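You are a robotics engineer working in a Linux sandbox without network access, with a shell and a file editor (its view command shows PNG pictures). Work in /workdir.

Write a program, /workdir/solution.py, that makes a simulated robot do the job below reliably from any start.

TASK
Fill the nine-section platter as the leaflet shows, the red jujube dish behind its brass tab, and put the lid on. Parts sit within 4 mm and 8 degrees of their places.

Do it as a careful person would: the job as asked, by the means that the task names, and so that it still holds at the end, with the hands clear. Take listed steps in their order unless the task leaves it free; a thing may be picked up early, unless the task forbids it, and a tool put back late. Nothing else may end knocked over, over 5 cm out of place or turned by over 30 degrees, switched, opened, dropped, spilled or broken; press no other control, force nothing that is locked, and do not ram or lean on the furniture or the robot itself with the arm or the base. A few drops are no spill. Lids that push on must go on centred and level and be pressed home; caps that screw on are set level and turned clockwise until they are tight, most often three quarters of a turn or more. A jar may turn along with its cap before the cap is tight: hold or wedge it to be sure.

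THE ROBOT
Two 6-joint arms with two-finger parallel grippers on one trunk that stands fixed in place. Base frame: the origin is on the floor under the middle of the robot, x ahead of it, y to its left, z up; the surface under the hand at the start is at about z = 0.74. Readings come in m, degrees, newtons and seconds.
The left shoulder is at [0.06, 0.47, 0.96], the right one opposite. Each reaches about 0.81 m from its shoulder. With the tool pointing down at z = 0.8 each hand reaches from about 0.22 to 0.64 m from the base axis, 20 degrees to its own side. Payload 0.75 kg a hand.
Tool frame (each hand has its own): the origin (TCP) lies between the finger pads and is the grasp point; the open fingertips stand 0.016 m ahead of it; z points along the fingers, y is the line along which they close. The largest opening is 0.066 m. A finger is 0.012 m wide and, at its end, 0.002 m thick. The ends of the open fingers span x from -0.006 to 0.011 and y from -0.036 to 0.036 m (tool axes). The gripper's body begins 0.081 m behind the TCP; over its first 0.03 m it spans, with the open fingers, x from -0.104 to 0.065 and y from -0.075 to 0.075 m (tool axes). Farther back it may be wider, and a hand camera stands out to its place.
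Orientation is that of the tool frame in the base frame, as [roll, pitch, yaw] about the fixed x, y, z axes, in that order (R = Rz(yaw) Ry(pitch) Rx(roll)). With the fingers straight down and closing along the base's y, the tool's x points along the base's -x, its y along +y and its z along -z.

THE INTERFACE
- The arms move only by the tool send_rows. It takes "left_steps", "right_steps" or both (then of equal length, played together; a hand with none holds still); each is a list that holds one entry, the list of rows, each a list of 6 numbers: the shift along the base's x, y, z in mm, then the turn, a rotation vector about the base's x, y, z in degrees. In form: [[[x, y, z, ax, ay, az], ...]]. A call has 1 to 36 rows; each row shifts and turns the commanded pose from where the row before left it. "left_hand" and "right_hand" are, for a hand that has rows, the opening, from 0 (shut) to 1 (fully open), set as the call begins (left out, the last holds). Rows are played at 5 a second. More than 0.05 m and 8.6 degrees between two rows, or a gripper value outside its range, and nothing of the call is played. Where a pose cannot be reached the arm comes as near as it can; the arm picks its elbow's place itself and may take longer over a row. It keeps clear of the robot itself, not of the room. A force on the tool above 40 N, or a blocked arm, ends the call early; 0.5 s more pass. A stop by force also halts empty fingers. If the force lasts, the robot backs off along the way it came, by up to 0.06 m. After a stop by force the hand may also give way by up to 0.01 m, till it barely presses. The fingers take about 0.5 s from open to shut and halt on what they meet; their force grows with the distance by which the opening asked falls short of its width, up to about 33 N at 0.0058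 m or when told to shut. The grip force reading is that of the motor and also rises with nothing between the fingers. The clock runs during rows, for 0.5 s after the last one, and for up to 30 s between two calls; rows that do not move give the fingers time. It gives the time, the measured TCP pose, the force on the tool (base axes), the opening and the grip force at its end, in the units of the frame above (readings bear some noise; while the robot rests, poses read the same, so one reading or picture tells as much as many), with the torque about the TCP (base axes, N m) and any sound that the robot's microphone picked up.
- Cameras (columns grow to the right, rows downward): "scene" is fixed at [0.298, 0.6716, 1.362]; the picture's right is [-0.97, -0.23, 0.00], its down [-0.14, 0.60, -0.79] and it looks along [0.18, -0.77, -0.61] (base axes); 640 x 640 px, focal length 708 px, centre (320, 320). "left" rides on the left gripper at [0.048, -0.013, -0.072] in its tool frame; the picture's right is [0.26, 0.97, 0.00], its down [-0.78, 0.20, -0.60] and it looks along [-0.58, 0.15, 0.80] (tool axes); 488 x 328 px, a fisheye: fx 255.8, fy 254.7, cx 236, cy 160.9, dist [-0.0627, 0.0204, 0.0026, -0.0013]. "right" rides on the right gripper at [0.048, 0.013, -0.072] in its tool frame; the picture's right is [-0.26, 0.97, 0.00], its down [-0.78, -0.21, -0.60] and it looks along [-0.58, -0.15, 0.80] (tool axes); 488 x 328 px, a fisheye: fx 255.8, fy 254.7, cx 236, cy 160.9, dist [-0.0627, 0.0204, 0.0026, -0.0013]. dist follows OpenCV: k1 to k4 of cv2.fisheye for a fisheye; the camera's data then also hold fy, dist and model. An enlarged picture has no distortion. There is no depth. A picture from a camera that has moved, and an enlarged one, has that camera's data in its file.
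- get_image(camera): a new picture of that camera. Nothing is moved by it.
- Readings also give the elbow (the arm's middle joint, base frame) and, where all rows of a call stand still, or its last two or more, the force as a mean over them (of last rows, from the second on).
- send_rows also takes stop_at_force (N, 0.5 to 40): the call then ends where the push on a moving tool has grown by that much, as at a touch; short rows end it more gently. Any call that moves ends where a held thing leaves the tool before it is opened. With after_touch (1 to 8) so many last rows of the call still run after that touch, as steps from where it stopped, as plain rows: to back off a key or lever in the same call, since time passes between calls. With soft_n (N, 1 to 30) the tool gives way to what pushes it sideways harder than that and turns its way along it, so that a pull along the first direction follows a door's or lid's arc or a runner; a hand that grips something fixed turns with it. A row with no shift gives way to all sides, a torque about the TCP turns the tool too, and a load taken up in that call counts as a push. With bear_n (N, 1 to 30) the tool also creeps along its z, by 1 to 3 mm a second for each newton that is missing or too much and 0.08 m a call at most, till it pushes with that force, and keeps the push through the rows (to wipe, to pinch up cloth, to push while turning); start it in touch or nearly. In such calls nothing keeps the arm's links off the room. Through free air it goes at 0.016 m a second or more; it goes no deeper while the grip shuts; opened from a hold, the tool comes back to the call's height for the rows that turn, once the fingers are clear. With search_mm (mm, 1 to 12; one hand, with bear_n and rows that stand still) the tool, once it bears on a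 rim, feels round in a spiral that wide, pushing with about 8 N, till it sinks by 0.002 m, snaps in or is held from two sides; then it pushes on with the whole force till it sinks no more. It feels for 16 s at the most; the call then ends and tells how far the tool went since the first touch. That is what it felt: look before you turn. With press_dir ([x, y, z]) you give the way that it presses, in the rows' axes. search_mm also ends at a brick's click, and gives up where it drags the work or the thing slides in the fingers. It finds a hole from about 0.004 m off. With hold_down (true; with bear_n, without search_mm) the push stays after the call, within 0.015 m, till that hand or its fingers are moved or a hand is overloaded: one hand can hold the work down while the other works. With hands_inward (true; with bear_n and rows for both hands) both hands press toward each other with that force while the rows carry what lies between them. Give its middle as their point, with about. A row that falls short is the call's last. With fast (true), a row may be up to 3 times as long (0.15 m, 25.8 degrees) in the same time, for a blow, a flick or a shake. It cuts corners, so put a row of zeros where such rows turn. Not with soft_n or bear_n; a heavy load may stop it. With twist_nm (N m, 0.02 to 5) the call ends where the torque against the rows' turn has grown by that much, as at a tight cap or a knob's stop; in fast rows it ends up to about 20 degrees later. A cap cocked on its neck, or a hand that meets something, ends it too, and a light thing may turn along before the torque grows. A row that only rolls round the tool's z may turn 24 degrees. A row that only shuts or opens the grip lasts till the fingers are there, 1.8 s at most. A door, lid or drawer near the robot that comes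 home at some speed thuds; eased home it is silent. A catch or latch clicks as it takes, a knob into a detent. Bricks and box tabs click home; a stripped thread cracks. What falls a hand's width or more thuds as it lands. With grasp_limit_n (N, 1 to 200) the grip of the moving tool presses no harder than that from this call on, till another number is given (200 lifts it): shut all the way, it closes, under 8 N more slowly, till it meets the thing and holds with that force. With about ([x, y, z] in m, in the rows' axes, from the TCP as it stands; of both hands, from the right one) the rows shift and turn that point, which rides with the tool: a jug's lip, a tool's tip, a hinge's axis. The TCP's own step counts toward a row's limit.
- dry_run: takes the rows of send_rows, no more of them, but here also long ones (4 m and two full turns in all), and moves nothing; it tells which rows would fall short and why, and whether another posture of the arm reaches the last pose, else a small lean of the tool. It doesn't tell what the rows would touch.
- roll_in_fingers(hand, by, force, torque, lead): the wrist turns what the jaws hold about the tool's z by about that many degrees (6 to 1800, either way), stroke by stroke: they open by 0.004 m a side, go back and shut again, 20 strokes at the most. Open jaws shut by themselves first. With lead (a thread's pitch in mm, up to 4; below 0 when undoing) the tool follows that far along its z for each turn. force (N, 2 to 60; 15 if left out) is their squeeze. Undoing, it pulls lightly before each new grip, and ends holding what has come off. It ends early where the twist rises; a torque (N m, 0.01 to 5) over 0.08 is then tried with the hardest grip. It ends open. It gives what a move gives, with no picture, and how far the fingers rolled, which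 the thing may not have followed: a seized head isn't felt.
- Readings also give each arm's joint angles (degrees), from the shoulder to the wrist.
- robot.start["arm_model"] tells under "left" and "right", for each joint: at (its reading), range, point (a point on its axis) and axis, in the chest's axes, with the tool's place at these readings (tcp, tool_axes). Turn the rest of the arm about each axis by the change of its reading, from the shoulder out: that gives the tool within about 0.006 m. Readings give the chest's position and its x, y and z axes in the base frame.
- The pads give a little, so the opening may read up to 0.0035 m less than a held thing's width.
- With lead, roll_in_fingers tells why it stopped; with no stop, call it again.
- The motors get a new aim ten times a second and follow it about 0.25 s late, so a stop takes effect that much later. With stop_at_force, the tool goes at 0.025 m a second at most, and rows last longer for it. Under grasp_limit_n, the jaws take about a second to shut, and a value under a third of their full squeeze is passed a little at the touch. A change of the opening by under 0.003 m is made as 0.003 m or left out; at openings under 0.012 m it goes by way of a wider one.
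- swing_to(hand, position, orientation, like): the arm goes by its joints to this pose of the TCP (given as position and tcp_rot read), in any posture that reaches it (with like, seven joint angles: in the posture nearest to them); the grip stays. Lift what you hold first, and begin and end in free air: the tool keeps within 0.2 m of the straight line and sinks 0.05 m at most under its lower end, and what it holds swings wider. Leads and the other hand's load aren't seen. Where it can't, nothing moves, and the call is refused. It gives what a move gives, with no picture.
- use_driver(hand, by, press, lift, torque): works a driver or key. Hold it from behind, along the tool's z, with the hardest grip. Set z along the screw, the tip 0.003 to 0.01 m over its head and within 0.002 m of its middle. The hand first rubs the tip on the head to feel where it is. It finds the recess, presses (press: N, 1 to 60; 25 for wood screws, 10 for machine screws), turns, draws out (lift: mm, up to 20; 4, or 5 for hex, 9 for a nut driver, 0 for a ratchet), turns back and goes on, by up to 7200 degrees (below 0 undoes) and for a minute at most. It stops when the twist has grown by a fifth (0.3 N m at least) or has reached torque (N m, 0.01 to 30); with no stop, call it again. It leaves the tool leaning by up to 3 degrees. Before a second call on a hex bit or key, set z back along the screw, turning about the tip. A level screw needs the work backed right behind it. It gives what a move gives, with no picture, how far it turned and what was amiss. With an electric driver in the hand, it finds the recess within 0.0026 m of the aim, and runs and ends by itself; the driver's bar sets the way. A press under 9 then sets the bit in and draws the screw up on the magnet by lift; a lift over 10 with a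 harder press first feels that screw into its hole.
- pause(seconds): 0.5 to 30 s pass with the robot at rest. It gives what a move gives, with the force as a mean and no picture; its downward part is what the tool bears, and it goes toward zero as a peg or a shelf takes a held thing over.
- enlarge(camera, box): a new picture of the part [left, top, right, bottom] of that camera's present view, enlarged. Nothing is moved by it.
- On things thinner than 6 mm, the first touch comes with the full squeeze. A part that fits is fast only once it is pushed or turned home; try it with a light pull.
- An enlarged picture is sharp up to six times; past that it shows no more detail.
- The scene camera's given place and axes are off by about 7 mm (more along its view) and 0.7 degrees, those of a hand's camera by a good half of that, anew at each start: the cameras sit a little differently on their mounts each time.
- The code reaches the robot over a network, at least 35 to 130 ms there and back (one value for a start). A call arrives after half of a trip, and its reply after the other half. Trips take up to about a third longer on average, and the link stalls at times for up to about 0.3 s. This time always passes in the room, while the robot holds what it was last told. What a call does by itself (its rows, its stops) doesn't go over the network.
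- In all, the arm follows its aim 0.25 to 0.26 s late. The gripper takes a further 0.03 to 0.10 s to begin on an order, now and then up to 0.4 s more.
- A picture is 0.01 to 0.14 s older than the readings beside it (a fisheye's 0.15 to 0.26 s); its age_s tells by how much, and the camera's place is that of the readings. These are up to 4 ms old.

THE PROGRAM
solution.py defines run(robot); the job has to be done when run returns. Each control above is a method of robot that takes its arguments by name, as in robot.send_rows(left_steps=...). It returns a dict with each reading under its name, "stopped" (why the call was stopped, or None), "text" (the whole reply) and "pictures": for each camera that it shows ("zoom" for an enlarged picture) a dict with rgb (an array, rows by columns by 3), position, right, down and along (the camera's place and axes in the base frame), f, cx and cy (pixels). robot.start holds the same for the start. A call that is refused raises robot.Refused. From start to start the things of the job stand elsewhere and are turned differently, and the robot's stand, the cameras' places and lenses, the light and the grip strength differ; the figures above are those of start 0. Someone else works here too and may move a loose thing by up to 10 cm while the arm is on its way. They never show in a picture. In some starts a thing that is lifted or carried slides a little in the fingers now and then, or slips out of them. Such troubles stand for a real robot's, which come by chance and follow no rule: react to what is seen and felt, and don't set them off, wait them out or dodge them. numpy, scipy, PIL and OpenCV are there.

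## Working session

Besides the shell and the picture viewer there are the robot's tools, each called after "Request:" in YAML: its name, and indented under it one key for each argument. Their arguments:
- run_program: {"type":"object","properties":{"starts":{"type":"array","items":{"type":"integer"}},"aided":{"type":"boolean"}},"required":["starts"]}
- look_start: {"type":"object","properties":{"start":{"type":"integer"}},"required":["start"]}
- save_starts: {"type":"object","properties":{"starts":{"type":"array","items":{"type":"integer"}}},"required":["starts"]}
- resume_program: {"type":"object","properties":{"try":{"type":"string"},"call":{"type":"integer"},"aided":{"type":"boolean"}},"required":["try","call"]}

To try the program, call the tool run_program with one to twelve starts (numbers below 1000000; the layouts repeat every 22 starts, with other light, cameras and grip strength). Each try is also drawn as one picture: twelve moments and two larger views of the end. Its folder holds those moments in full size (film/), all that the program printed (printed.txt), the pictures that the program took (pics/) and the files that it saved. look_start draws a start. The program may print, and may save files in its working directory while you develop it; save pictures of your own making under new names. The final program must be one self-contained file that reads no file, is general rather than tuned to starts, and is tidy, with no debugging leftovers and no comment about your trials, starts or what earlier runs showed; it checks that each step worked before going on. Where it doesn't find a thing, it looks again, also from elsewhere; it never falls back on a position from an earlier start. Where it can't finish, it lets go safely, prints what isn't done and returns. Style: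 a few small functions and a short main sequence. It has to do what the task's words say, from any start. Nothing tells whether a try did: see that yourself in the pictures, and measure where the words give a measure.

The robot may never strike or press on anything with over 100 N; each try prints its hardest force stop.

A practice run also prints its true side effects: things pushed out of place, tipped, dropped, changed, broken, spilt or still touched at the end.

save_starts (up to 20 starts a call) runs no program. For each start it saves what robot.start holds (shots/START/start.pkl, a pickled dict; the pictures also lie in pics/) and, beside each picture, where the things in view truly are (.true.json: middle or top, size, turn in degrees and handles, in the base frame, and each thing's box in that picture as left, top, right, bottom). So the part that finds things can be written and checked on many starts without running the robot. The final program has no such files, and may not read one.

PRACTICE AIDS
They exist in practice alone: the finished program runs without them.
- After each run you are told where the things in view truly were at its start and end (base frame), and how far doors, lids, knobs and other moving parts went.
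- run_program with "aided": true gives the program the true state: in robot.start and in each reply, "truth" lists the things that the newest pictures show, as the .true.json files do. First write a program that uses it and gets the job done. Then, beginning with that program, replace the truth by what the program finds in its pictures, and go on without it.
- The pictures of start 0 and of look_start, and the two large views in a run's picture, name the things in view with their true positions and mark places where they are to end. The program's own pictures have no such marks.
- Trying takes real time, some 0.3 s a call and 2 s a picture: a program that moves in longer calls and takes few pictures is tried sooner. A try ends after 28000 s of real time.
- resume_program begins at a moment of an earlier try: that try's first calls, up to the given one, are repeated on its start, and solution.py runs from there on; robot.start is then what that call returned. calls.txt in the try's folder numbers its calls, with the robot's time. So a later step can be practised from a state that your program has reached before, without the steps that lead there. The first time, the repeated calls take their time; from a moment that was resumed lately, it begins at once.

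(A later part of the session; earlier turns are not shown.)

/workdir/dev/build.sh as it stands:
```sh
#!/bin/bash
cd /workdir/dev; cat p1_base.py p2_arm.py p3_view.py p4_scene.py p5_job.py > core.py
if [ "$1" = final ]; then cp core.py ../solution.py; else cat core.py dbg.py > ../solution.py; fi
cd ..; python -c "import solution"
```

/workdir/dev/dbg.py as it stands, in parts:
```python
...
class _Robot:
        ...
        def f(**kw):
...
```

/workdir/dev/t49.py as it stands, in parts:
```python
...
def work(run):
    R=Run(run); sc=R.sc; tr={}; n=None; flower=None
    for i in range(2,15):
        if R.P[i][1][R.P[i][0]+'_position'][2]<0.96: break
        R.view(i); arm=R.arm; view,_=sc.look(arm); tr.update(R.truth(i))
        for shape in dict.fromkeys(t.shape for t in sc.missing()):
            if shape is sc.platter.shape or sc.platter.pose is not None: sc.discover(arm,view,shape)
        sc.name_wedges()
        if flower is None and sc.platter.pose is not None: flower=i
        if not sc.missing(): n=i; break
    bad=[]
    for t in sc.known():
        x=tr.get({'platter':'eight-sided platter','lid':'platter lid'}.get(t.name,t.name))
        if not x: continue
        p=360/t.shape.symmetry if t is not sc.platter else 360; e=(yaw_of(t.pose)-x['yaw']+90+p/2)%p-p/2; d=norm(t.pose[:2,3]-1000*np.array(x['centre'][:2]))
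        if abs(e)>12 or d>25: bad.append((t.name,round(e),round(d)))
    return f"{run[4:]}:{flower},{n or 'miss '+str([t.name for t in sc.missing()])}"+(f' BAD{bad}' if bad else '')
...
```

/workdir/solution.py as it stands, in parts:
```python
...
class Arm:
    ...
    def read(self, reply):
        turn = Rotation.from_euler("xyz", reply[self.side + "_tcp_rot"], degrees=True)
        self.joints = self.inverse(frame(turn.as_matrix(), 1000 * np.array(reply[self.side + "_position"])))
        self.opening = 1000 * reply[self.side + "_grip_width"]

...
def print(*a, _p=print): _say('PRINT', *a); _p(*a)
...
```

```bash
cd /workdir/dev; sed -i 's/range(2,15)/range(2,24)/; s/<0.96: break/<0.885: break/' t49.py; time python t49.py 026,028; for d in /workdir/runs/026_* /workdir/runs/028_*; do [ -f $d/log.txt ] && echo -n "$(basename $d | cut -c10-):$(grep -m1 SURVEY $d/log.txt | cut -d']' -f1 | cut -d' ' -f2) "; done
```

```text
start138:2,12  start139:2,11  start140:2,10  start141:2,13  start142:2,10  start143:2,6  start144:2,10  start145:2,9  start146:2,7  start147:2,10  start148:2,7  start149:2,9  start150:2,9  start151:2,11  start152:2,15  start153:2,15  start154:2,9  start155:2,9  start156:2,9  start157:2,9  start158:2,10  start159:2,8  start160:2,15  start161:2,11
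138:p12 139:p11 140:p10 141:p13 142:p10 143:p6 144:p10 145:p9 146:p7 147:p10 148:p7 149:p9 150:p9 151:p11 152:p15 153:p15 154:p9 155:p24 156:p9 157:p9 158:p10 159:p8 160:p15 161:p11 
real	6m8.733s
user	12m7.030s
sys	0m3.081s
```

```bash
cd /workdir/dev; ./build.sh final; cd ..; wc -l solution.py; awk 'length>130{print FILENAME": "FNR": "length}' solution.py; python -m pyflakes solution.py 2>&1 | head; python - <<'E'
import ast,re,collections
s=open('/workdir/solution.py').read(); t=ast.parse(s)
names=[n.name for n in ast.walk(t) if isinstance(n,(ast.FunctionDef,ast.ClassDef))]
names+=[x.id for n in t.body if isinstance(n,ast.Assign) for tg in n.targets for x in ast.walk(tg) if isinstance(x,ast.Name)]
print([n for n in names if len(re.findall(r'\b'+n+r'\b',s))<2])
print(sorted(((n.end_lineno-n.lineno+1,n.name) for n in ast.walk(t) if isinstance(n,ast.FunctionDef)),reverse=True)[:8])
print(re.findall(r'open\(|pickle|truth|imwrite|print\(',s))
E
grep -n '#' solution.py | grep -v -- '-----'
```

```text
1085 solution.py
python3.13: No module named pyflakes
['run']
[(27, 'fit'), (26, 'pick'), (22, 'seat'), (21, 'plan'), (18, 'slide'), (18, 'look'), (17, 'search'), (16, 'strain')]
['print(', 'print(']
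18:# The leaflet's wedge dishes, anticlockwise from the tab: log red/green, log blue/green, log brightness.
156:CORNER_SWAP = pose(trapezium(0, 0)[0], -112.5) @ pose(-trapezium(0, 0)[1])  # turned so, a wedge looks much the same
198:# Degrees by which each joint trails its command, with the wrist 250 mm and 550 mm from the shoulder.
297:            trust = 0.6 if np.ptp(path, axis=0).max() < np.radians(5) else 1  # a short move's miss is partly scatter
355:# share: how much of the edges in view was found; change: that of the camera's and of the part's pose.
552:PROOF = 0.8  # the share of a part's edges that a picture has to show
967:    for height, within in ((50, 2.5), (29, 1.6)):  # any lower, the thing may hide the platter
1013:# Each step makes one move toward its end, and gives True once it finds that end reached.
```

Request:
run_program:
  starts: [162]

```text
start 162: the program ran to its end; ended at 736 s after 332 calls; force stops 0; side effects: none; picture: runs/029_start162/film.png
truly, at the start (base frame, m): eight-sided platter middle [0.56, 0.01, 0.757], turned -90.0 degrees; jujube dish middle [0.572, 0.207, 0.767], turned -91.0 degrees; pine nut dish middle [0.558, -0.181, 0.767], turned -89.0 degrees; pumpkin seed dish middle [0.485, 0.322, 0.767], turned -92.0 degrees; persimmon dish middle [0.465, -0.189, 0.767], turned -82.0 degrees; black bean dish middle [0.673, 0.311, 0.767], turned -98.0 degrees; ginkgo dish middle [0.478, 0.213, 0.767], turned -92.0 degrees; sweet potato dish middle [0.652, -0.173, 0.767], turned -82.0 degrees; chestnut dish middle [0.579, 0.317, 0.767], turned -98.0 degrees; rice sweet dish middle [0.666, 0.201, 0.775], turned -92.0 degrees; platter lid middle [0.607, -0.375, 0.779], turned -91.0 degrees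; slim dish tray middle [0.558, -0.181, 0.745], turned -85.0 degrees
truly, at the end (base frame, m): eight-sided platter middle [0.569, 0.01, 0.757], turned -91.0 degrees; pumpkin seed dish middle [0.575, -0.054, 0.769], turned -1.0 degrees; black bean dish middle [0.639, 0.009, 0.769], turned 89.0 degrees; ginkgo dish middle [0.621, 0.054, 0.769], turned 134.0 degrees; sweet potato dish middle [0.577, 0.073, 0.769], turned 179.0 degrees; platter lid middle [0.578, 0.009, 0.801], turned -46.0 degrees; wide dish tray middle [0.575, 0.262, 0.745], turned -94.0 degrees; slim dish tray middle [0.558, -0.181, 0.745], turned -85.0 degrees
```

```bash
cd /workdir/runs/029_start162; ls . film; ls pics | wc -l; ls pics | tail -8; cat printed.txt; tail -5 calls.txt | cut -c1-200
```

```text
.:
calls.txt
film
film.png
pics
printed.txt
solution.py

film:
00_0s.png
01_43s.png
02_78s.png
03_106s.png
04_137s.png
05_181s.png
06_242s.png
07_305s.png
08_392s.png
09_492s.png
10_609s.png
11_736s.png
222
357_zoom.json
357_zoom.png
360_zoom.json
360_zoom.png
363_zoom.json
363_zoom.png
374_zoom.json
374_zoom.png
328 726.4 s send_rows
329 728.2 s send_rows
330 728.2 s enlarge
331 730.5 s send_rows
332 735.9 s send_rows
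```

View /workdir/runs/029_start162/film.png

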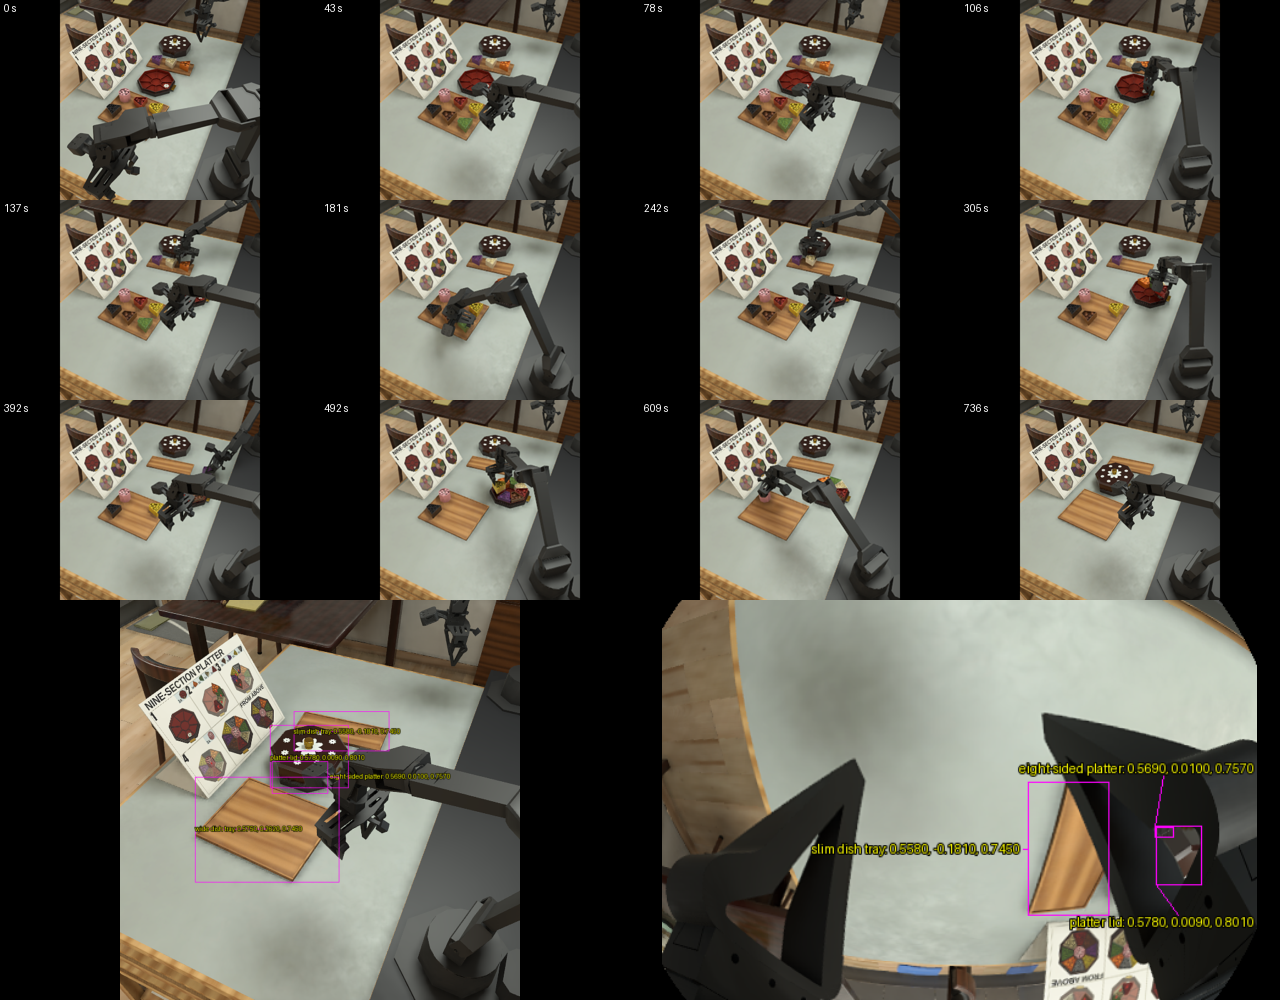

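Request:
run_program:
  starts: [163,164,165,166,167,168,169,170,171,172,173,174]

```text
start 163: the program ran to its end; ended at 796 s after 333 calls; force stops 0; side effects: none; picture: runs/030_start163/film.png
truly, at the start (base frame, m): eight-sided platter middle [0.533, -0.034, 0.757], turned -86.0 degrees; jujube dish middle [0.525, 0.16, 0.767], turned -87.0 degrees; pine nut dish middle [0.537, -0.23, 0.767], turned -93.0 degrees; pumpkin seed dish middle [0.431, 0.27, 0.767], turned -88.0 degrees; persimmon dish middle [0.437, -0.244, 0.767], turned -178.0 degrees; black bean dish middle [0.619, 0.27, 0.767], turned -94.0 degrees; ginkgo dish middle [0.431, 0.16, 0.767], turned -88.0 degrees; sweet potato dish middle [0.631, -0.229, 0.767], turned -86.0 degrees; chestnut dish middle [0.525, 0.27, 0.767], turned -94.0 degrees; rice sweet dish middle [0.619, 0.16, 0.775], turned -88.0 degrees; platter lid middle [0.52, -0.425, 0.779], turned -90.0 degrees; slim dish tray middle [0.537, -0.23, 0.745], turned -89.0 degrees; wide dish tray middle [0.525, 0.215, 0.745], turned -90.0 degrees
truly, at the end (base frame, m): eight-sided platter middle [0.54, -0.036, 0.757], turned -85.0 degrees; jujube dish middle [0.485, -0.042, 0.769], turned -84.0 degrees; pine nut dish middle [0.508, -0.084, 0.769], turned -40.0 degrees; pumpkin seed dish middle [0.554, -0.099, 0.769], turned 5.0 degrees; persimmon dish middle [0.597, -0.076, 0.769], turned 50.0 degrees; black bean dish middle [0.611, -0.029, 0.769], turned 95.0 degrees; ginkgo dish middle [0.588, 0.014, 0.769], turned 140.0 degrees; chestnut dish middle [0.499, 0.005, 0.769], turned -129.0 degrees; rice sweet dish middle [0.548, -0.036, 0.777], turned -85.0 degrees; platter lid middle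 [0.55, -0.036, 0.801], turned 95.0 degrees; slim dish tray middle [0.538, -0.23, 0.745], turned -89.0 degrees; wide dish tray middle [0.525, 0.215, 0.745], turned -90.0 degrees
Trying again: the lid is not where it should be.

start 164: the program ran to its end; ended at 737 s after 324 calls; force stops 0; side effects: none; picture: runs/030_start164/film.png
truly, at the start (base frame, m): eight-sided platter middle [0.51, -0.04, 0.757], turned -90.0 degrees; jujube dish middle [0.523, 0.155, 0.767], turned -88.0 degrees; pine nut dish middle [0.496, -0.222, 0.767], turned -95.0 degrees; pumpkin seed dish middle [0.431, 0.267, 0.767], turned -89.0 degrees; persimmon dish middle [0.402, -0.22, 0.767], turned -88.0 degrees; black bean dish middle [0.619, 0.264, 0.767], turned -95.0 degrees; ginkgo dish middle [0.429, 0.157, 0.767], turned -89.0 degrees; sweet potato dish middle [0.606, -0.214, 0.767], turned -144.0 degrees; chestnut dish middle [0.525, 0.265, 0.767], turned -95.0 degrees; rice sweet dish middle [0.617, 0.154, 0.775], turned -89.0 degrees; platter lid middle [0.506, -0.42, 0.779], turned -80.0 degrees; slim dish tray middle [0.497, -0.222, 0.745], turned -91.0 degrees; wide dish tray middle [0.524, 0.21, 0.745], turned -91.0 degrees
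truly, at the end (base frame, m): eight-sided platter middle [0.514, -0.04, 0.757], turned -89.0 degrees; jujube dish middle [0.458, -0.042, 0.769], turned -89.0 degrees; pine nut dish middle [0.477, -0.086, 0.769], turned -44.0 degrees; pumpkin seed dish middle [0.523, -0.103, 0.769], turned 1.0 degrees; persimmon dish middle [0.566, -0.084, 0.769], turned 46.0 degrees; black bean dish middle [0.584, -0.039, 0.769], turned 91.0 degrees; ginkgo dish middle [0.565, 0.006, 0.769], turned 136.0 degrees; chestnut dish middle [0.475, 0.004, 0.769], turned -134.0 degrees; rice sweet dish middle [0.521, -0.04, 0.777], turned -44.0 degrees; platter lid middle [0.523, -0.04, 0.801], turned 91.0 degrees; slim dish tray middle [0.497, -0.222, 0.745], turned -91.0 degrees; wide dish tray middle [0.524, 0.21, 0.745], turned -91.0 degrees

start 165: the program ran to its end; ended at 776 s after 328 calls; force stops 0; side effects: none; picture: runs/030_start165/film.png
truly, at the start (base frame, m): eight-sided platter middle [0.569, 0.004, 0.757], turned -91.0 degrees; jujube dish middle [0.578, 0.203, 0.767], turned -90.0 degrees; pine nut dish middle [0.575, -0.18, 0.767], turned -94.0 degrees; pumpkin seed dish middle [0.489, 0.317, 0.767], turned -91.0 degrees; persimmon dish middle [0.481, -0.18, 0.767], turned -87.0 degrees; black bean dish middle [0.677, 0.309, 0.767], turned -97.0 degrees; ginkgo dish middle [0.484, 0.207, 0.767], turned -91.0 degrees; sweet potato dish middle [0.665, -0.207, 0.767], turned 117.0 degrees; chestnut dish middle [0.583, 0.313, 0.767], turned -97.0 degrees; rice sweet dish middle [0.672, 0.199, 0.775], turned -91.0 degrees; platter lid middle [0.57, -0.375, 0.779], turned -90.0 degrees; wide dish tray middle [0.58, 0.258, 0.745],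 turned -93.0 degrees; slim dish tray middle [0.575, -0.18, 0.745], turned -90.0 degrees
truly, at the end (base frame, m): eight-sided platter middle [0.576, 0.004, 0.757], turned -90.0 degrees; jujube dish middle [0.52, 0.003, 0.769], turned -90.0 degrees; pine nut dish middle [0.538, -0.041, 0.769], turned -45.0 degrees; pumpkin seed dish middle [0.583, -0.06, 0.769], turned 0.0 degrees; persimmon dish middle [0.628, -0.04, 0.769], turned 45.0 degrees; black bean dish middle [0.646, 0.005, 0.769], turned 90.0 degrees; ginkgo dish middle [0.627, 0.049, 0.769], turned 135.0 degrees; chestnut dish middle [0.538, 0.048, 0.769], turned -134.0 degrees; rice sweet dish middle [0.583, 0.004, 0.777], turned -135.0 degrees; platter lid middle [0.585, 0.003, 0.801], turned 90.0 degrees; wide dish tray middle [0.58, 0.258, 0.745], turned -93.0 degrees; slim dish tray middle [0.575, -0.18, 0.745], turned -90.0 degrees
Trying again: the jujube is not where it should be.

start 166: the program ran to its end; ended at 1065 s after 422 calls; force stops 0; side effects: none; picture: runs/030_start166/film.png
truly, at the start (base frame, m): eight-sided platter middle [0.541, -0.047, 0.757], turned -91.0 degrees; jujube dish middle [0.531, 0.16, 0.767], turned -89.0 degrees; pine nut dish middle [0.525, -0.23, 0.767], turned -94.0 degrees; pumpkin seed dish middle [0.442, 0.274, 0.767], turned -90.0 degrees; persimmon dish middle [0.431, -0.23, 0.767], turned -87.0 degrees; black bean dish middle [0.63, 0.266, 0.767], turned -96.0 degrees; ginkgo dish middle [0.437, 0.164, 0.767], turned -90.0 degrees; sweet potato dish middle [0.619, -0.23, 0.767], turned -87.0 degrees; chestnut dish middle [0.536, 0.27, 0.767], turned -96.0 degrees; rice sweet dish middle [0.636, 0.146, 0.775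], turned -153.0 degrees; platter lid middle [0.518, -0.419, 0.779], turned -93.0 degrees; wide dish tray middle [0.533, 0.215, 0.745], turned -92.0 degrees; slim dish tray middle [0.525, -0.23, 0.745], turned -90.0 degrees
truly, at the end (base frame, m): eight-sided platter middle [0.548, -0.047, 0.757], turned -91.0 degrees; jujube dish middle [0.492, -0.046, 0.769], turned -91.0 degrees; pine nut dish middle [0.51, -0.091, 0.769], turned -46.0 degrees; pumpkin seed dish middle [0.553, -0.111, 0.769], turned -1.0 degrees; persimmon dish middle [0.599, -0.093, 0.769], turned 44.0 degrees; black bean dish middle [0.618, -0.048, 0.769], turned 89.0 degrees; ginkgo dish middle [0.6, -0.003, 0.769], turned 134.0 degrees; sweet potato dish middle [0.556, 0.016, 0.769], turned 179.0 degrees; chestnut dish middle [0.511, -0.002, 0.769], turned -136.0 degrees; rice sweet dish middle [0.555, -0.047, 0.777], turned 134.0 degrees; platter lid middle [0.557, -0.048, 0.801], turned 89.0 degrees; slim dish tray middle [0.525, -0.23, 0.745], turned -90.0 degrees; wide dish tray middle [0.533, 0.215, 0.745], turned -92.0 degrees
Trying again: the right arm stopped: stopped in row 6 (right hand): the held thing left the tool; the commanded pose is now the measured one.
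Trying again: the pumpkin seed is nowhere to be seen.

start 167: the program ran to its end; ended at 737 s after 327 calls; force stops 0; side effects: none; picture: runs/030_start167/film.png
truly, at the start (base frame, m): eight-sided platter middle [0.517, -0.04, 0.757], turned -88.0 degrees; jujube dish middle [0.525, 0.16, 0.767], turned -87.0 degrees; pine nut dish middle [0.499, -0.233, 0.767], turned -94.0 degrees; pumpkin seed dish middle [0.431, 0.27, 0.767], turned -88.0 degrees; persimmon dish middle [0.405, -0.233, 0.767], turned -87.0 degrees; black bean dish middle [0.634, 0.26, 0.767], turned -79.0 degrees; ginkgo dish middle [0.431, 0.16, 0.767], turned -88.0 degrees; sweet potato dish middle [0.593, -0.233, 0.767], turned -87.0 degrees; chestnut dish middle [0.525, 0.27, 0.767], turned -94.0 degrees; rice sweet dish middle [0.619, 0.16, 0.775], turned -88.0 degrees; platter lid middle [0.516, -0.427, 0.779], turned -88.0 degrees; slim dish tray middle [0.499, -0.233, 0.745], turned -90.0 degrees; wide dish tray middle [0.525, 0.215, 0.745], turned -90.0 degrees
truly, at the end (base frame, m): eight-sided platter middle [0.525, -0.04, 0.757], turned -87.0 degrees; jujube dish middle [0.47, -0.044, 0.769], turned -87.0 degrees; persimmon dish middle [0.58, -0.083, 0.769], turned 47.0 degrees; black bean dish middle [0.596, -0.037, 0.769], turned 93.0 degrees; ginkgo dish middle [0.575, 0.007, 0.769], turned 138.0 degrees; sweet potato dish middle [0.53, 0.023, 0.769], turned -177.0 degrees; chestnut dish middle [0.486, 0.002, 0.769], turned -132.0 degrees; rice sweet dish middle [0.533, -0.04, 0.777], turned -132.0 degrees; platter lid middle [0.535, -0.04, 0.801], turned 93.0 degrees; slim dish tray middle [0.499, -0.233, 0.745], turned -90.0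 degrees; wide dish tray middle [0.525, 0.215, 0.745], turned -90.0 degrees

start 168: the program ran to its end; ended at 820 s after 371 calls; force stops 0; side effects: none; picture: runs/030_start168/film.png
truly, at the start (base frame, m): eight-sided platter middle [0.568, 0.007, 0.757], turned -91.0 degrees; jujube dish middle [0.585, 0.204, 0.767], turned -84.0 degrees; pine nut dish middle [0.579, -0.175, 0.767], turned -93.0 degrees; pumpkin seed dish middle [0.486, 0.309, 0.767], turned -85.0 degrees; persimmon dish middle [0.485, -0.176, 0.767], turned -86.0 degrees; black bean dish middle [0.674, 0.318, 0.767], turned -91.0 degrees; ginkgo dish middle [0.491, 0.199, 0.767], turned -85.0 degrees; sweet potato dish middle [0.673, -0.174, 0.767], turned -86.0 degrees; chestnut dish middle [0.58, 0.314, 0.767], turned -91.0 degrees; rice sweet dish middle [0.679, 0.208, 0.775], turned -85.0 degrees; platter lid middle [0.599, -0.369, 0.779], turned -86.0 degrees; slim dish tray middle [0.579, -0.175, 0.745], turned -89.0 degrees
truly, at the end (base frame, m): eight-sided platter middle [0.603, -0.007, 0.757], turned -89.0 degrees; jujube dish middle [0.547, -0.007, 0.769], turned -89.0 degrees; pumpkin seed dish middle [0.611, -0.069, 0.769], turned 1.0 degrees; persimmon dish middle [0.656, -0.051, 0.769], turned 46.0 degrees; black bean dish middle [0.674, -0.006, 0.769], turned 91.0 degrees; ginkgo dish middle [0.654, 0.038, 0.769], turned 136.0 degrees; chestnut dish middle [0.564, 0.037, 0.769], turned -134.0 degrees; rice sweet dish middle [0.61, -0.007, 0.777], turned -179.0 degrees; platter lid middle [0.612, -0.006, 0.801], turned 91.0 degrees; wide dish tray middle [0.583, 0.259, 0.745], turned -87.0 degrees; slim dish tray middle [0.579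, -0.175, 0.745], turned -89.0 degrees
Trying again: the platter is not where it should be.

start 169: the program ran to its end; ended at 725 s after 321 calls; force stops 0; side effects: none; picture: runs/030_start169/film.png
truly, at the start (base frame, m): eight-sided platter middle [0.54, -0.035, 0.757], turned -92.0 degrees; jujube dish middle [0.526, 0.137, 0.767], turned -135.0 degrees; pine nut dish middle [0.509, -0.231, 0.767], turned -88.0 degrees; pumpkin seed dish middle [0.431, 0.27, 0.767], turned -88.0 degrees; persimmon dish middle [0.416, -0.241, 0.767], turned -81.0 degrees; black bean dish middle [0.619, 0.27, 0.767], turned -94.0 degrees; ginkgo dish middle [0.431, 0.16, 0.767], turned -88.0 degrees; sweet potato dish middle [0.602, -0.22, 0.767], turned -81.0 degrees; chestnut dish middle [0.525, 0.27, 0.767], turned -94.0 degrees; rice sweet dish middle [0.634, 0.161, 0.775], turned -107.0 degrees; platter lid middle [0.52, -0.425, 0.779], turned -90.0 degrees; slim dish tray middle [0.509, -0.231, 0.745], turned -84.0 degrees; wide dish tray middle [0.525, 0.215, 0.745], turned -90.0 degrees
truly, at the end (base frame, m): eight-sided platter middle [0.545, -0.037, 0.757], turned -92.0 degrees; jujube dish middle [0.489, -0.036, 0.769], turned -92.0 degrees; pine nut dish middle [0.505, -0.08, 0.769], turned -47.0 degrees; pumpkin seed dish middle [0.549, -0.101, 0.769], turned -2.0 degrees; persimmon dish middle [0.595, -0.085, 0.769], turned 42.0 degrees; black bean dish middle [0.616, -0.041, 0.769], turned 88.0 degrees; ginkgo dish middle [0.598, 0.005, 0.769], turned 132.0 degrees; sweet potato dish middle [0.555, 0.026, 0.769], turned 178.0 degrees; chestnut dish middle [0.509, 0.009, 0.769], turned -137.0 degrees; rice sweet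 dish middle [0.552, -0.038, 0.777], turned -92.0 degrees; platter lid middle [0.554, -0.038, 0.801], turned 88.0 degrees; slim dish tray middle [0.509, -0.231, 0.745], turned -84.0 degrees; wide dish tray middle [0.525, 0.215, 0.745], turned -90.0 degrees

start 170: the program ran to its end; ended at 776 s after 344 calls; force stops 0; side effects: none; picture: runs/030_start170/film.png
truly, at the start (base frame, m): eight-sided platter middle [0.539, -0.032, 0.757], turned -89.0 degrees; jujube dish middle [0.531, 0.164, 0.767], turned -89.0 degrees; pine nut dish middle [0.514, -0.226, 0.767], turned -89.0 degrees; pumpkin seed dish middle [0.441, 0.278, 0.767], turned -90.0 degrees; persimmon dish middle [0.421, -0.235, 0.767], turned -82.0 degrees; black bean dish middle [0.629, 0.271, 0.767], turned -96.0 degrees; ginkgo dish middle [0.437, 0.168, 0.767], turned -90.0 degrees; sweet potato dish middle [0.608, -0.218, 0.767], turned -82.0 degrees; chestnut dish middle [0.535, 0.274, 0.767], turned -96.0 degrees; rice sweet dish middle [0.625, 0.161, 0.775], turned -90.0 degrees; platter lid middle [0.545, -0.421, 0.779], turned -92.0 degrees; wide dish tray middle [0.533, 0.219, 0.745], turned -92.0 degrees; slim dish tray middle [0.514, -0.226, 0.745], turned -85.0 degrees
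truly, at the end (base frame, m): eight-sided platter middle [0.545, -0.035, 0.757], turned -90.0 degrees; jujube dish middle [0.49, -0.035, 0.769], turned -90.0 degrees; pine nut dish middle [0.508, -0.08, 0.769], turned -45.0 degrees; pumpkin seed dish middle [0.552, -0.098, 0.769], turned 0.0 degrees; persimmon dish middle [0.597, -0.08, 0.769], turned 45.0 degrees; black bean dish middle [0.616, -0.036, 0.769], turned 90.0 degrees; ginkgo dish middle [0.598, 0.009, 0.769], turned 135.0 degrees; chestnut dish middle [0.508, 0.009, 0.769], turned -135.0 degrees; rice sweet dish middle [0.553, -0.035, 0.777], turned -46.0 degrees; platter lid middle [0.555, -0.036, 0.801], turned 90.0 degrees; slim dish tray middle [0.515, -0.226, 0.745], turned -85.0 degrees; wide dish tray middle [0.533, 0.219, 0.745], turned -92.0 degrees

start 171: the program ran to its end; ended at 854 s after 383 calls; force stops 0; side effects: none; picture: runs/030_start171/film.png
truly, at the start (base frame, m): eight-sided platter middle [0.575, 0.001, 0.757], turned -91.0 degrees; jujube dish middle [0.58, 0.201, 0.767], turned -85.0 degrees; pine nut dish middle [0.559, -0.187, 0.767], turned -90.0 degrees; pumpkin seed dish middle [0.481, 0.307, 0.767], turned -86.0 degrees; persimmon dish middle [0.465, -0.193, 0.767], turned -83.0 degrees; black bean dish middle [0.669, 0.315, 0.767], turned -92.0 degrees; ginkgo dish middle [0.486, 0.197, 0.767], turned -86.0 degrees; sweet potato dish middle [0.652, -0.181, 0.767], turned -83.0 degrees; chestnut dish middle [0.575, 0.311, 0.767], turned -92.0 degrees; rice sweet dish middle [0.674, 0.205, 0.775], turned -86.0 degrees; platter lid middle [0.57, -0.376, 0.779], turned -89.0 degrees; slim dish tray middle [0.559, -0.187, 0.745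], turned -86.0 degrees
truly, at the end (base frame, m): eight-sided platter middle [0.578, -0.006, 0.757], turned -91.0 degrees; jujube dish middle [0.522, -0.006, 0.769], turned -91.0 degrees; pumpkin seed dish middle [0.583, -0.069, 0.769], turned -1.0 degrees; black bean dish middle [0.648, -0.009, 0.769], turned 89.0 degrees; ginkgo dish middle [0.631, 0.037, 0.769], turned 134.0 degrees; chestnut dish middle [0.542, 0.039, 0.769], turned -136.0 degrees; rice sweet dish middle [0.585, -0.007, 0.777], turned 179.0 degrees; platter lid middle [0.587, -0.006, 0.801], turned 89.0 degrees; wide dish tray middle [0.578, 0.256, 0.745], turned -88.0 degrees; slim dish tray middle [0.559, -0.187, 0.745], turned -86.0 degrees
Trying again: the right arm stopped: stopped in row 6 (right hand): the held thing left the tool; the commanded pose is now the measured one.

start 172: the program ran to its end; ended at 818 s after 368 calls; force stops 0; side effects: none; picture: runs/030_start172/film.png
truly, at the start (base frame, m): eight-sided platter middle [0.52, -0.05, 0.757], turned -91.0 degrees; jujube dish middle [0.524, 0.149, 0.767], turned -89.0 degrees; pine nut dish middle [0.513, -0.238, 0.767], turned -97.0 degrees; pumpkin seed dish middle [0.434, 0.262, 0.767], turned -90.0 degrees; persimmon dish middle [0.419, -0.233, 0.767], turned -90.0 degrees; black bean dish middle [0.621, 0.256, 0.767], turned -96.0 degrees; ginkgo dish middle [0.43, 0.152, 0.767], turned -90.0 degrees; sweet potato dish middle [0.607, -0.243, 0.767], turned -90.0 degrees; chestnut dish middle [0.528, 0.259, 0.767], turned -96.0 degrees; rice sweet dish middle [0.618, 0.146, 0.775], turned -90.0 degrees; platter lid middle [0.52, -0.425, 0.779], turned -90.0 degrees; slim dish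 tray middle [0.513, -0.238, 0.745], turned -93.0 degrees; wide dish tray middle [0.526, 0.204, 0.745], turned -92.0 degrees
truly, at the end (base frame, m): eight-sided platter middle [0.528, -0.05, 0.757], turned -89.0 degrees; jujube dish middle [0.473, -0.051, 0.769], turned -89.0 degrees; pine nut dish middle [0.491, -0.095, 0.769], turned -44.0 degrees; pumpkin seed dish middle [0.536, -0.114, 0.769], turned 1.0 degrees; persimmon dish middle [0.581, -0.094, 0.769], turned 45.0 degrees; black bean dish middle [0.599, -0.05, 0.769], turned 91.0 degrees; ginkgo dish middle [0.579, -0.005, 0.769], turned 136.0 degrees; chestnut dish middle [0.491, -0.006, 0.769], turned -134.0 degrees; rice sweet dish middle [0.535, -0.051, 0.777], turned -89.0 degrees; platter lid middle [0.537, -0.051, 0.801], turned 91.0 degrees; slim dish tray middle [0.513, -0.238, 0.745], turned -93.0 degrees; wide dish tray middle [0.526, 0.204, 0.745], turned -92.0 degrees

start 173: the program ran to its end; ended at 801 s after 350 calls; force stops 0; side effects: none; picture: runs/030_start173/film.png
truly, at the start (base frame, m): eight-sided platter middle [0.56, 0.01, 0.757], turned -90.0 degrees; jujube dish middle [0.59, 0.203, 0.767], turned -84.0 degrees; pine nut dish middle [0.563, -0.171, 0.767], turned -93.0 degrees; pumpkin seed dish middle [0.491, 0.309, 0.767], turned -85.0 degrees; persimmon dish middle [0.469, -0.174, 0.767], turned -86.0 degrees; black bean dish middle [0.679, 0.318, 0.767], turned -91.0 degrees; ginkgo dish middle [0.496, 0.199, 0.767], turned -85.0 degrees; sweet potato dish middle [0.657, -0.169, 0.767], turned -86.0 degrees; chestnut dish middle [0.585, 0.313, 0.767], turned -91.0 degrees; rice sweet dish middle [0.684, 0.208, 0.775], turned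 -85.0 degrees; platter lid middle [0.568, -0.378, 0.779], turned -78.0 degrees; slim dish tray middle [0.563, -0.171, 0.745], turned -89.0 degrees; wide dish tray middle [0.587, 0.258, 0.745], turned -87.0 degrees
truly, at the end (base frame, m): eight-sided platter middle [0.569, 0.007, 0.757], turned -91.0 degrees; jujube dish middle [0.513, 0.007, 0.769], turned -90.0 degrees; pine nut dish middle [0.531, -0.037, 0.769], turned -46.0 degrees; pumpkin seed dish middle [0.575, -0.057, 0.769], turned -1.0 degrees; persimmon dish middle [0.62, -0.038, 0.769], turned 44.0 degrees; black bean dish middle [0.64, 0.006, 0.769], turned 90.0 degrees; ginkgo dish middle [0.622, 0.051, 0.769], turned 135.0 degrees; chestnut dish middle [0.532, 0.051, 0.769], turned -136.0 degrees; rice sweet dish middle [0.576, 0.006, 0.777], turned 180.0 degrees; platter lid middle [0.578, 0.006, 0.801], turned 89.0 degrees; wide dish tray middle [0.587, 0.258, 0.745], turned -87.0 degrees; slim dish tray middle [0.564, -0.171, 0.745], turned -89.0 degrees
Trying again: the right arm stopped: stopped in row 25 (right hand): the held thing left the tool; the commanded pose is now the measured one.

start 174: the program ran to its end; ended at 897 s after 405 calls; force stops 0; side effects: none; picture: runs/030_start174/film.png
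truly, at the start (base frame, m): eight-sided platter middle [0.51, -0.09, 0.757], turned -90.0 degrees; jujube dish middle [0.533, 0.108, 0.767], turned -84.0 degrees; pine nut dish middle [0.537, -0.275, 0.767], turned -96.0 degrees; pumpkin seed dish middle [0.433, 0.213, 0.767], turned -85.0 degrees; persimmon dish middle [0.443, -0.271, 0.767], turned -89.0 degrees; black bean dish middle [0.621, 0.223, 0.767], turned -91.0 degrees; ginkgo dish middle [0.439, 0.103, 0.767], turned -85.0 degrees; sweet potato dish middle [0.631, -0.279, 0.767], turned -89.0 degrees; chestnut dish middle [0.527, 0.218, 0.767], turned -91.0 degrees; rice sweet dish middle [0.627, 0.113, 0.775], turned -85.0 degrees; platter lid middle [0.519, -0.47, 0.779], turned -97.0 degrees; slim dish tray middle [0.537, -0.275, 0.745], turned -92.0 degrees; wide dish tray middle [0.53, 0.163, 0.745], turned -87.0 degrees
truly, at the end (base frame, m): eight-sided platter middle [0.517, -0.092, 0.757], turned -90.0 degrees; jujube dish middle [0.461, -0.093, 0.769], turned -90.0 degrees; pumpkin seed dish middle [0.524, -0.155, 0.769], turned 0.0 degrees; persimmon dish middle [0.57, -0.138, 0.769], turned 45.0 degrees; black bean dish middle [0.589, -0.092, 0.769], turned 90.0 degrees; ginkgo dish middle [0.57, -0.047, 0.769], turned 135.0 degrees; sweet potato dish middle [0.525, -0.029, 0.769], turned -180.0 degrees; chestnut dish middle [0.48, -0.047, 0.769], turned -135.0 degrees; rice sweet dish middle [0.525, -0.092, 0.777], turned -90.0 degrees; platter lid middle [0.527, -0.093, 0.801], turned 90.0 degrees; slim dish tray middle [0.537, -0.275, 0.745], turned -92.0 degrees; wide dish tray middle [0.53, 0.163, 0.745], turned -87.0 degrees
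```

```bash
cd /workdir/dev; cat > filled.py <<'E'
import sys,glob,json,cv2,numpy as np
tiles=[]
for d in sorted(sum((glob.glob(f'/workdir/runs/{r}_start*') for r in sys.argv[1].split(',')),[])):
    fs=sorted(glob.glob(d+'/pics/*_zoom.json'),key=lambda f:int(f.split('/')[-1].split('_')[0])); J=[json.load(open(f)) for f in fs]
    # the last picture with much pink near the middle of the platter area, taken before the lid was fetched
    y=np.array([j['position'][1] for j in J]); x=np.array([j['position'][0] for j in J]); z=np.array([j['position'][2] for j in J])
    i=max(k for k in range(len(J)) if y[k]<-0.25 and x[k]>0.36)
    while not (abs(y[i])<0.2 and x[i]<0.47 and z[i]<0.97): i-=1
    im=cv2.imread(fs[i][:-4]+'png'); cv2.putText(im,d[-3:]+f' #{i}',(8,28),0,0.9,(0,255,255),2); tiles.append(im)
while len(tiles)%5: tiles.append(tiles[0]*0)
cv2.imwrite('a.png',cv2.resize(np.vstack([np.hstack(tiles[k:k+5]) for k in range(0,len(tiles),5)]),None,fx=.8,fy=.8,interpolation=cv2.INTER_AREA))
E
python filled.py 029,030
```

```text
(no output)
```

View /workdir/dev/a.png

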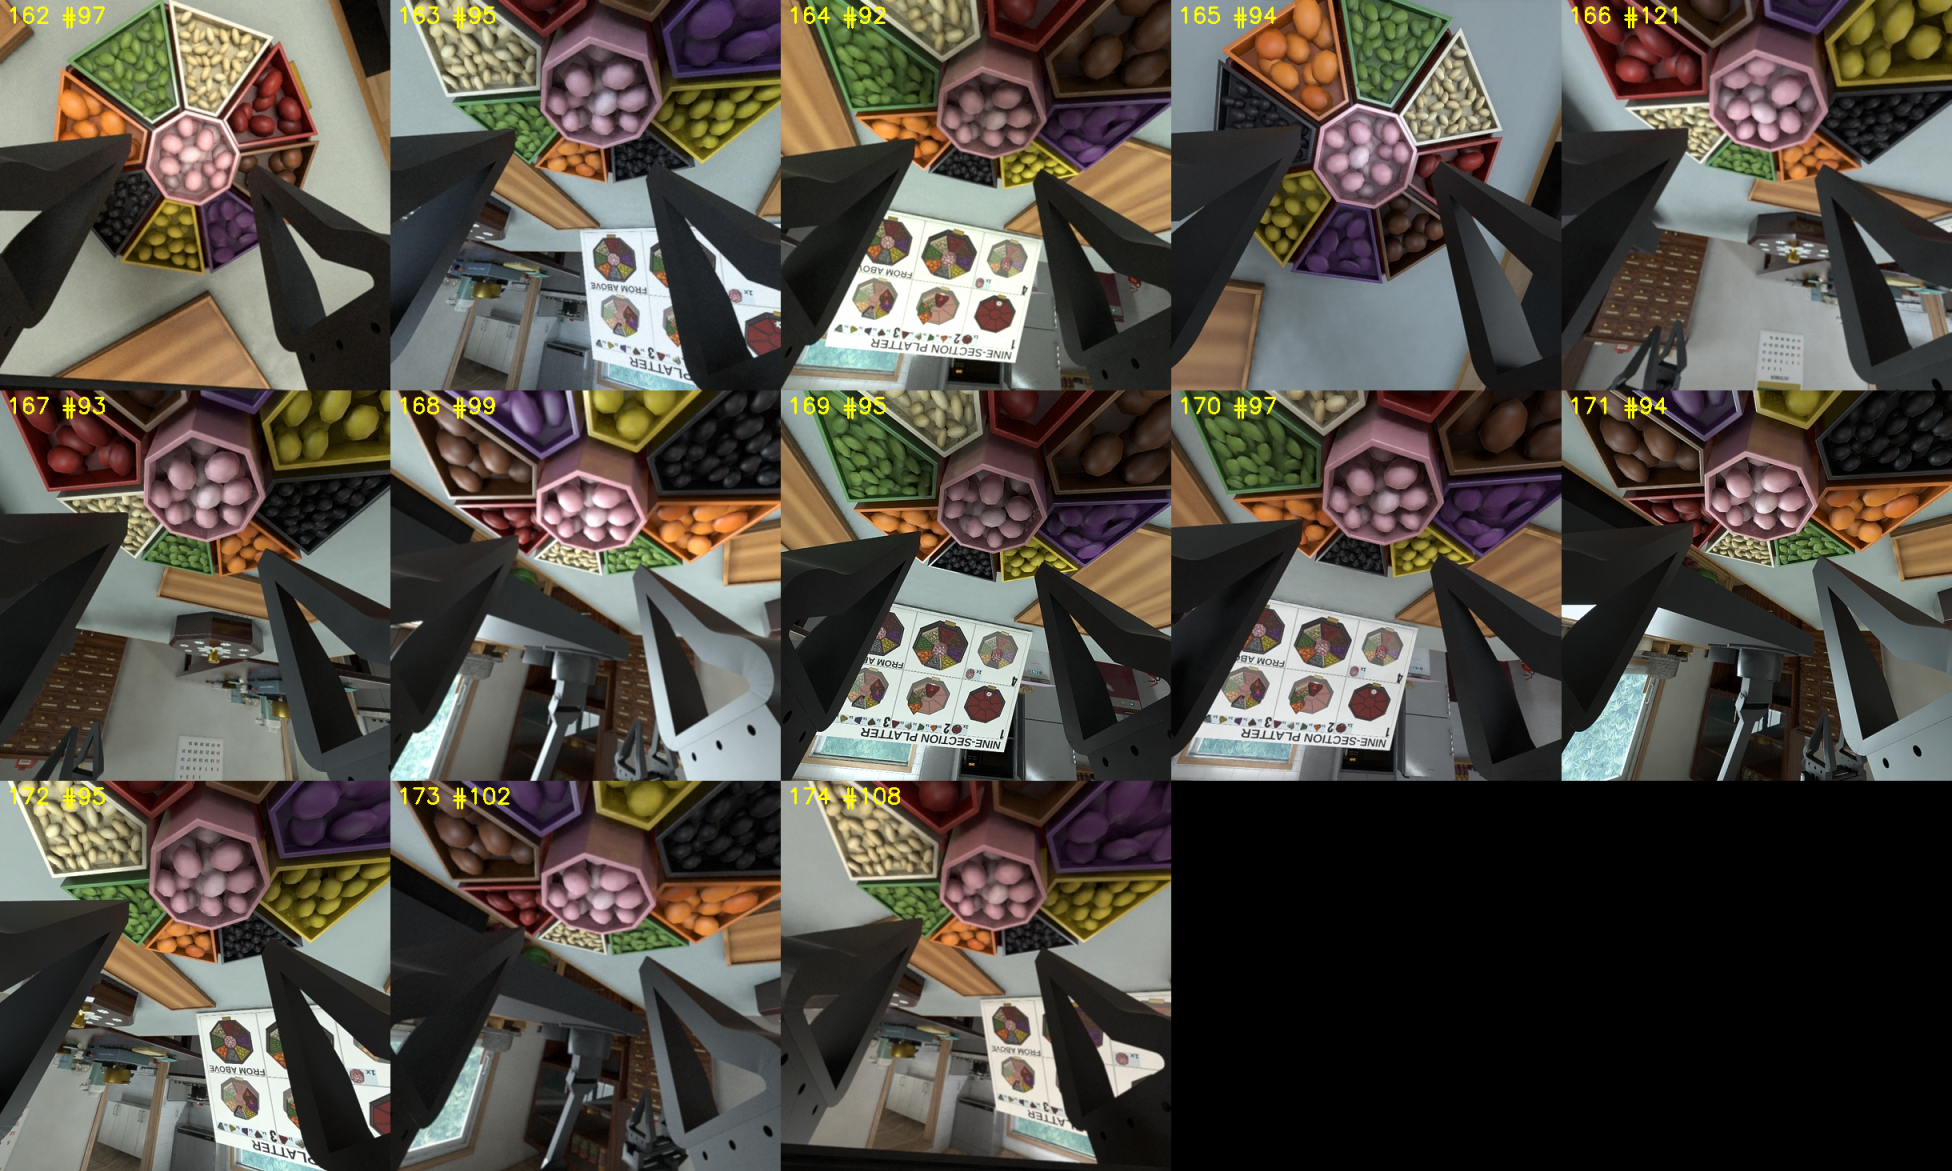

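```bash
cd /workdir/dev; cat > strip.py <<'E'
import sys,glob,json,cv2,numpy as np
def load(d):
    fs=sorted(glob.glob(f'/workdir/runs/{d}/pics/*_zoom.json'),key=lambda f:int(f.split('/')[-1].split('_')[0])); return fs,[json.load(open(f)) for f in fs]
if len(sys.argv)==2:
    for d in sys.argv[1].split(','):
        fs,J=load(d); z=np.array([j['position'] for j in J])
        print(d,len(J),'high looks:',[i for i in range(2,len(J)) if z[i,2]>1.02])
else:
    tiles=[]
    for spec in sys.argv[1:]:
        d,ids=spec.split(':'); fs,J=load(d)
        for i in map(int,ids.split(',')):
            im=cv2.imread(fs[i][:-4]+'png'); cv2.putText(im,d[-3:]+f' #{i}',(8,28),0,0.9,(0,255,255),2); tiles.append(im)
    while len(tiles)%6: tiles.append(tiles[0]*0)
    cv2.imwrite('a.png',cv2.resize(np.vstack([np.hstack(tiles[k:k+6]) for k in range(0,len(tiles),6)]),None,fx=.66,fy=.66,interpolation=cv2.INTER_AREA))
E
python strip.py 030_start163,030_start165,030_start166,030_start168,030_start171,030_start173,030_start174
```

```text
030_start163 108 high looks: [2, 4, 6, 7, 8, 9, 10, 98]
030_start165 106 high looks: [2, 3, 4, 6, 7, 8, 9, 38]
030_start166 133 high looks: [2, 4, 6, 7, 8, 9, 27, 29, 31, 32, 33, 34, 35, 36, 37, 38, 39, 40, 42, 43, 44, 45, 46, 48]
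030_start168 111 high looks: [2, 4, 5, 6, 7, 8, 9, 10, 13]
030_start171 105 high looks: [2, 3, 4, 5, 6, 53]
030_start173 114 high looks: [2, 4, 5, 6, 7, 8, 9, 10, 61]
030_start174 122 high looks: [2, 3, 5, 6, 7, 8, 9, 10, 11, 12, 13, 14, 15, 16, 17, 18]
```

```bash
cd /workdir/dev; python strip.py 030_start163:8,95,96,97,98,99 030_start165:3,4,36,37,38,39 030_start168:2,10,11,12,13,14 030_start166:25,26,27,28,48,49
```

```text
(no output)
```

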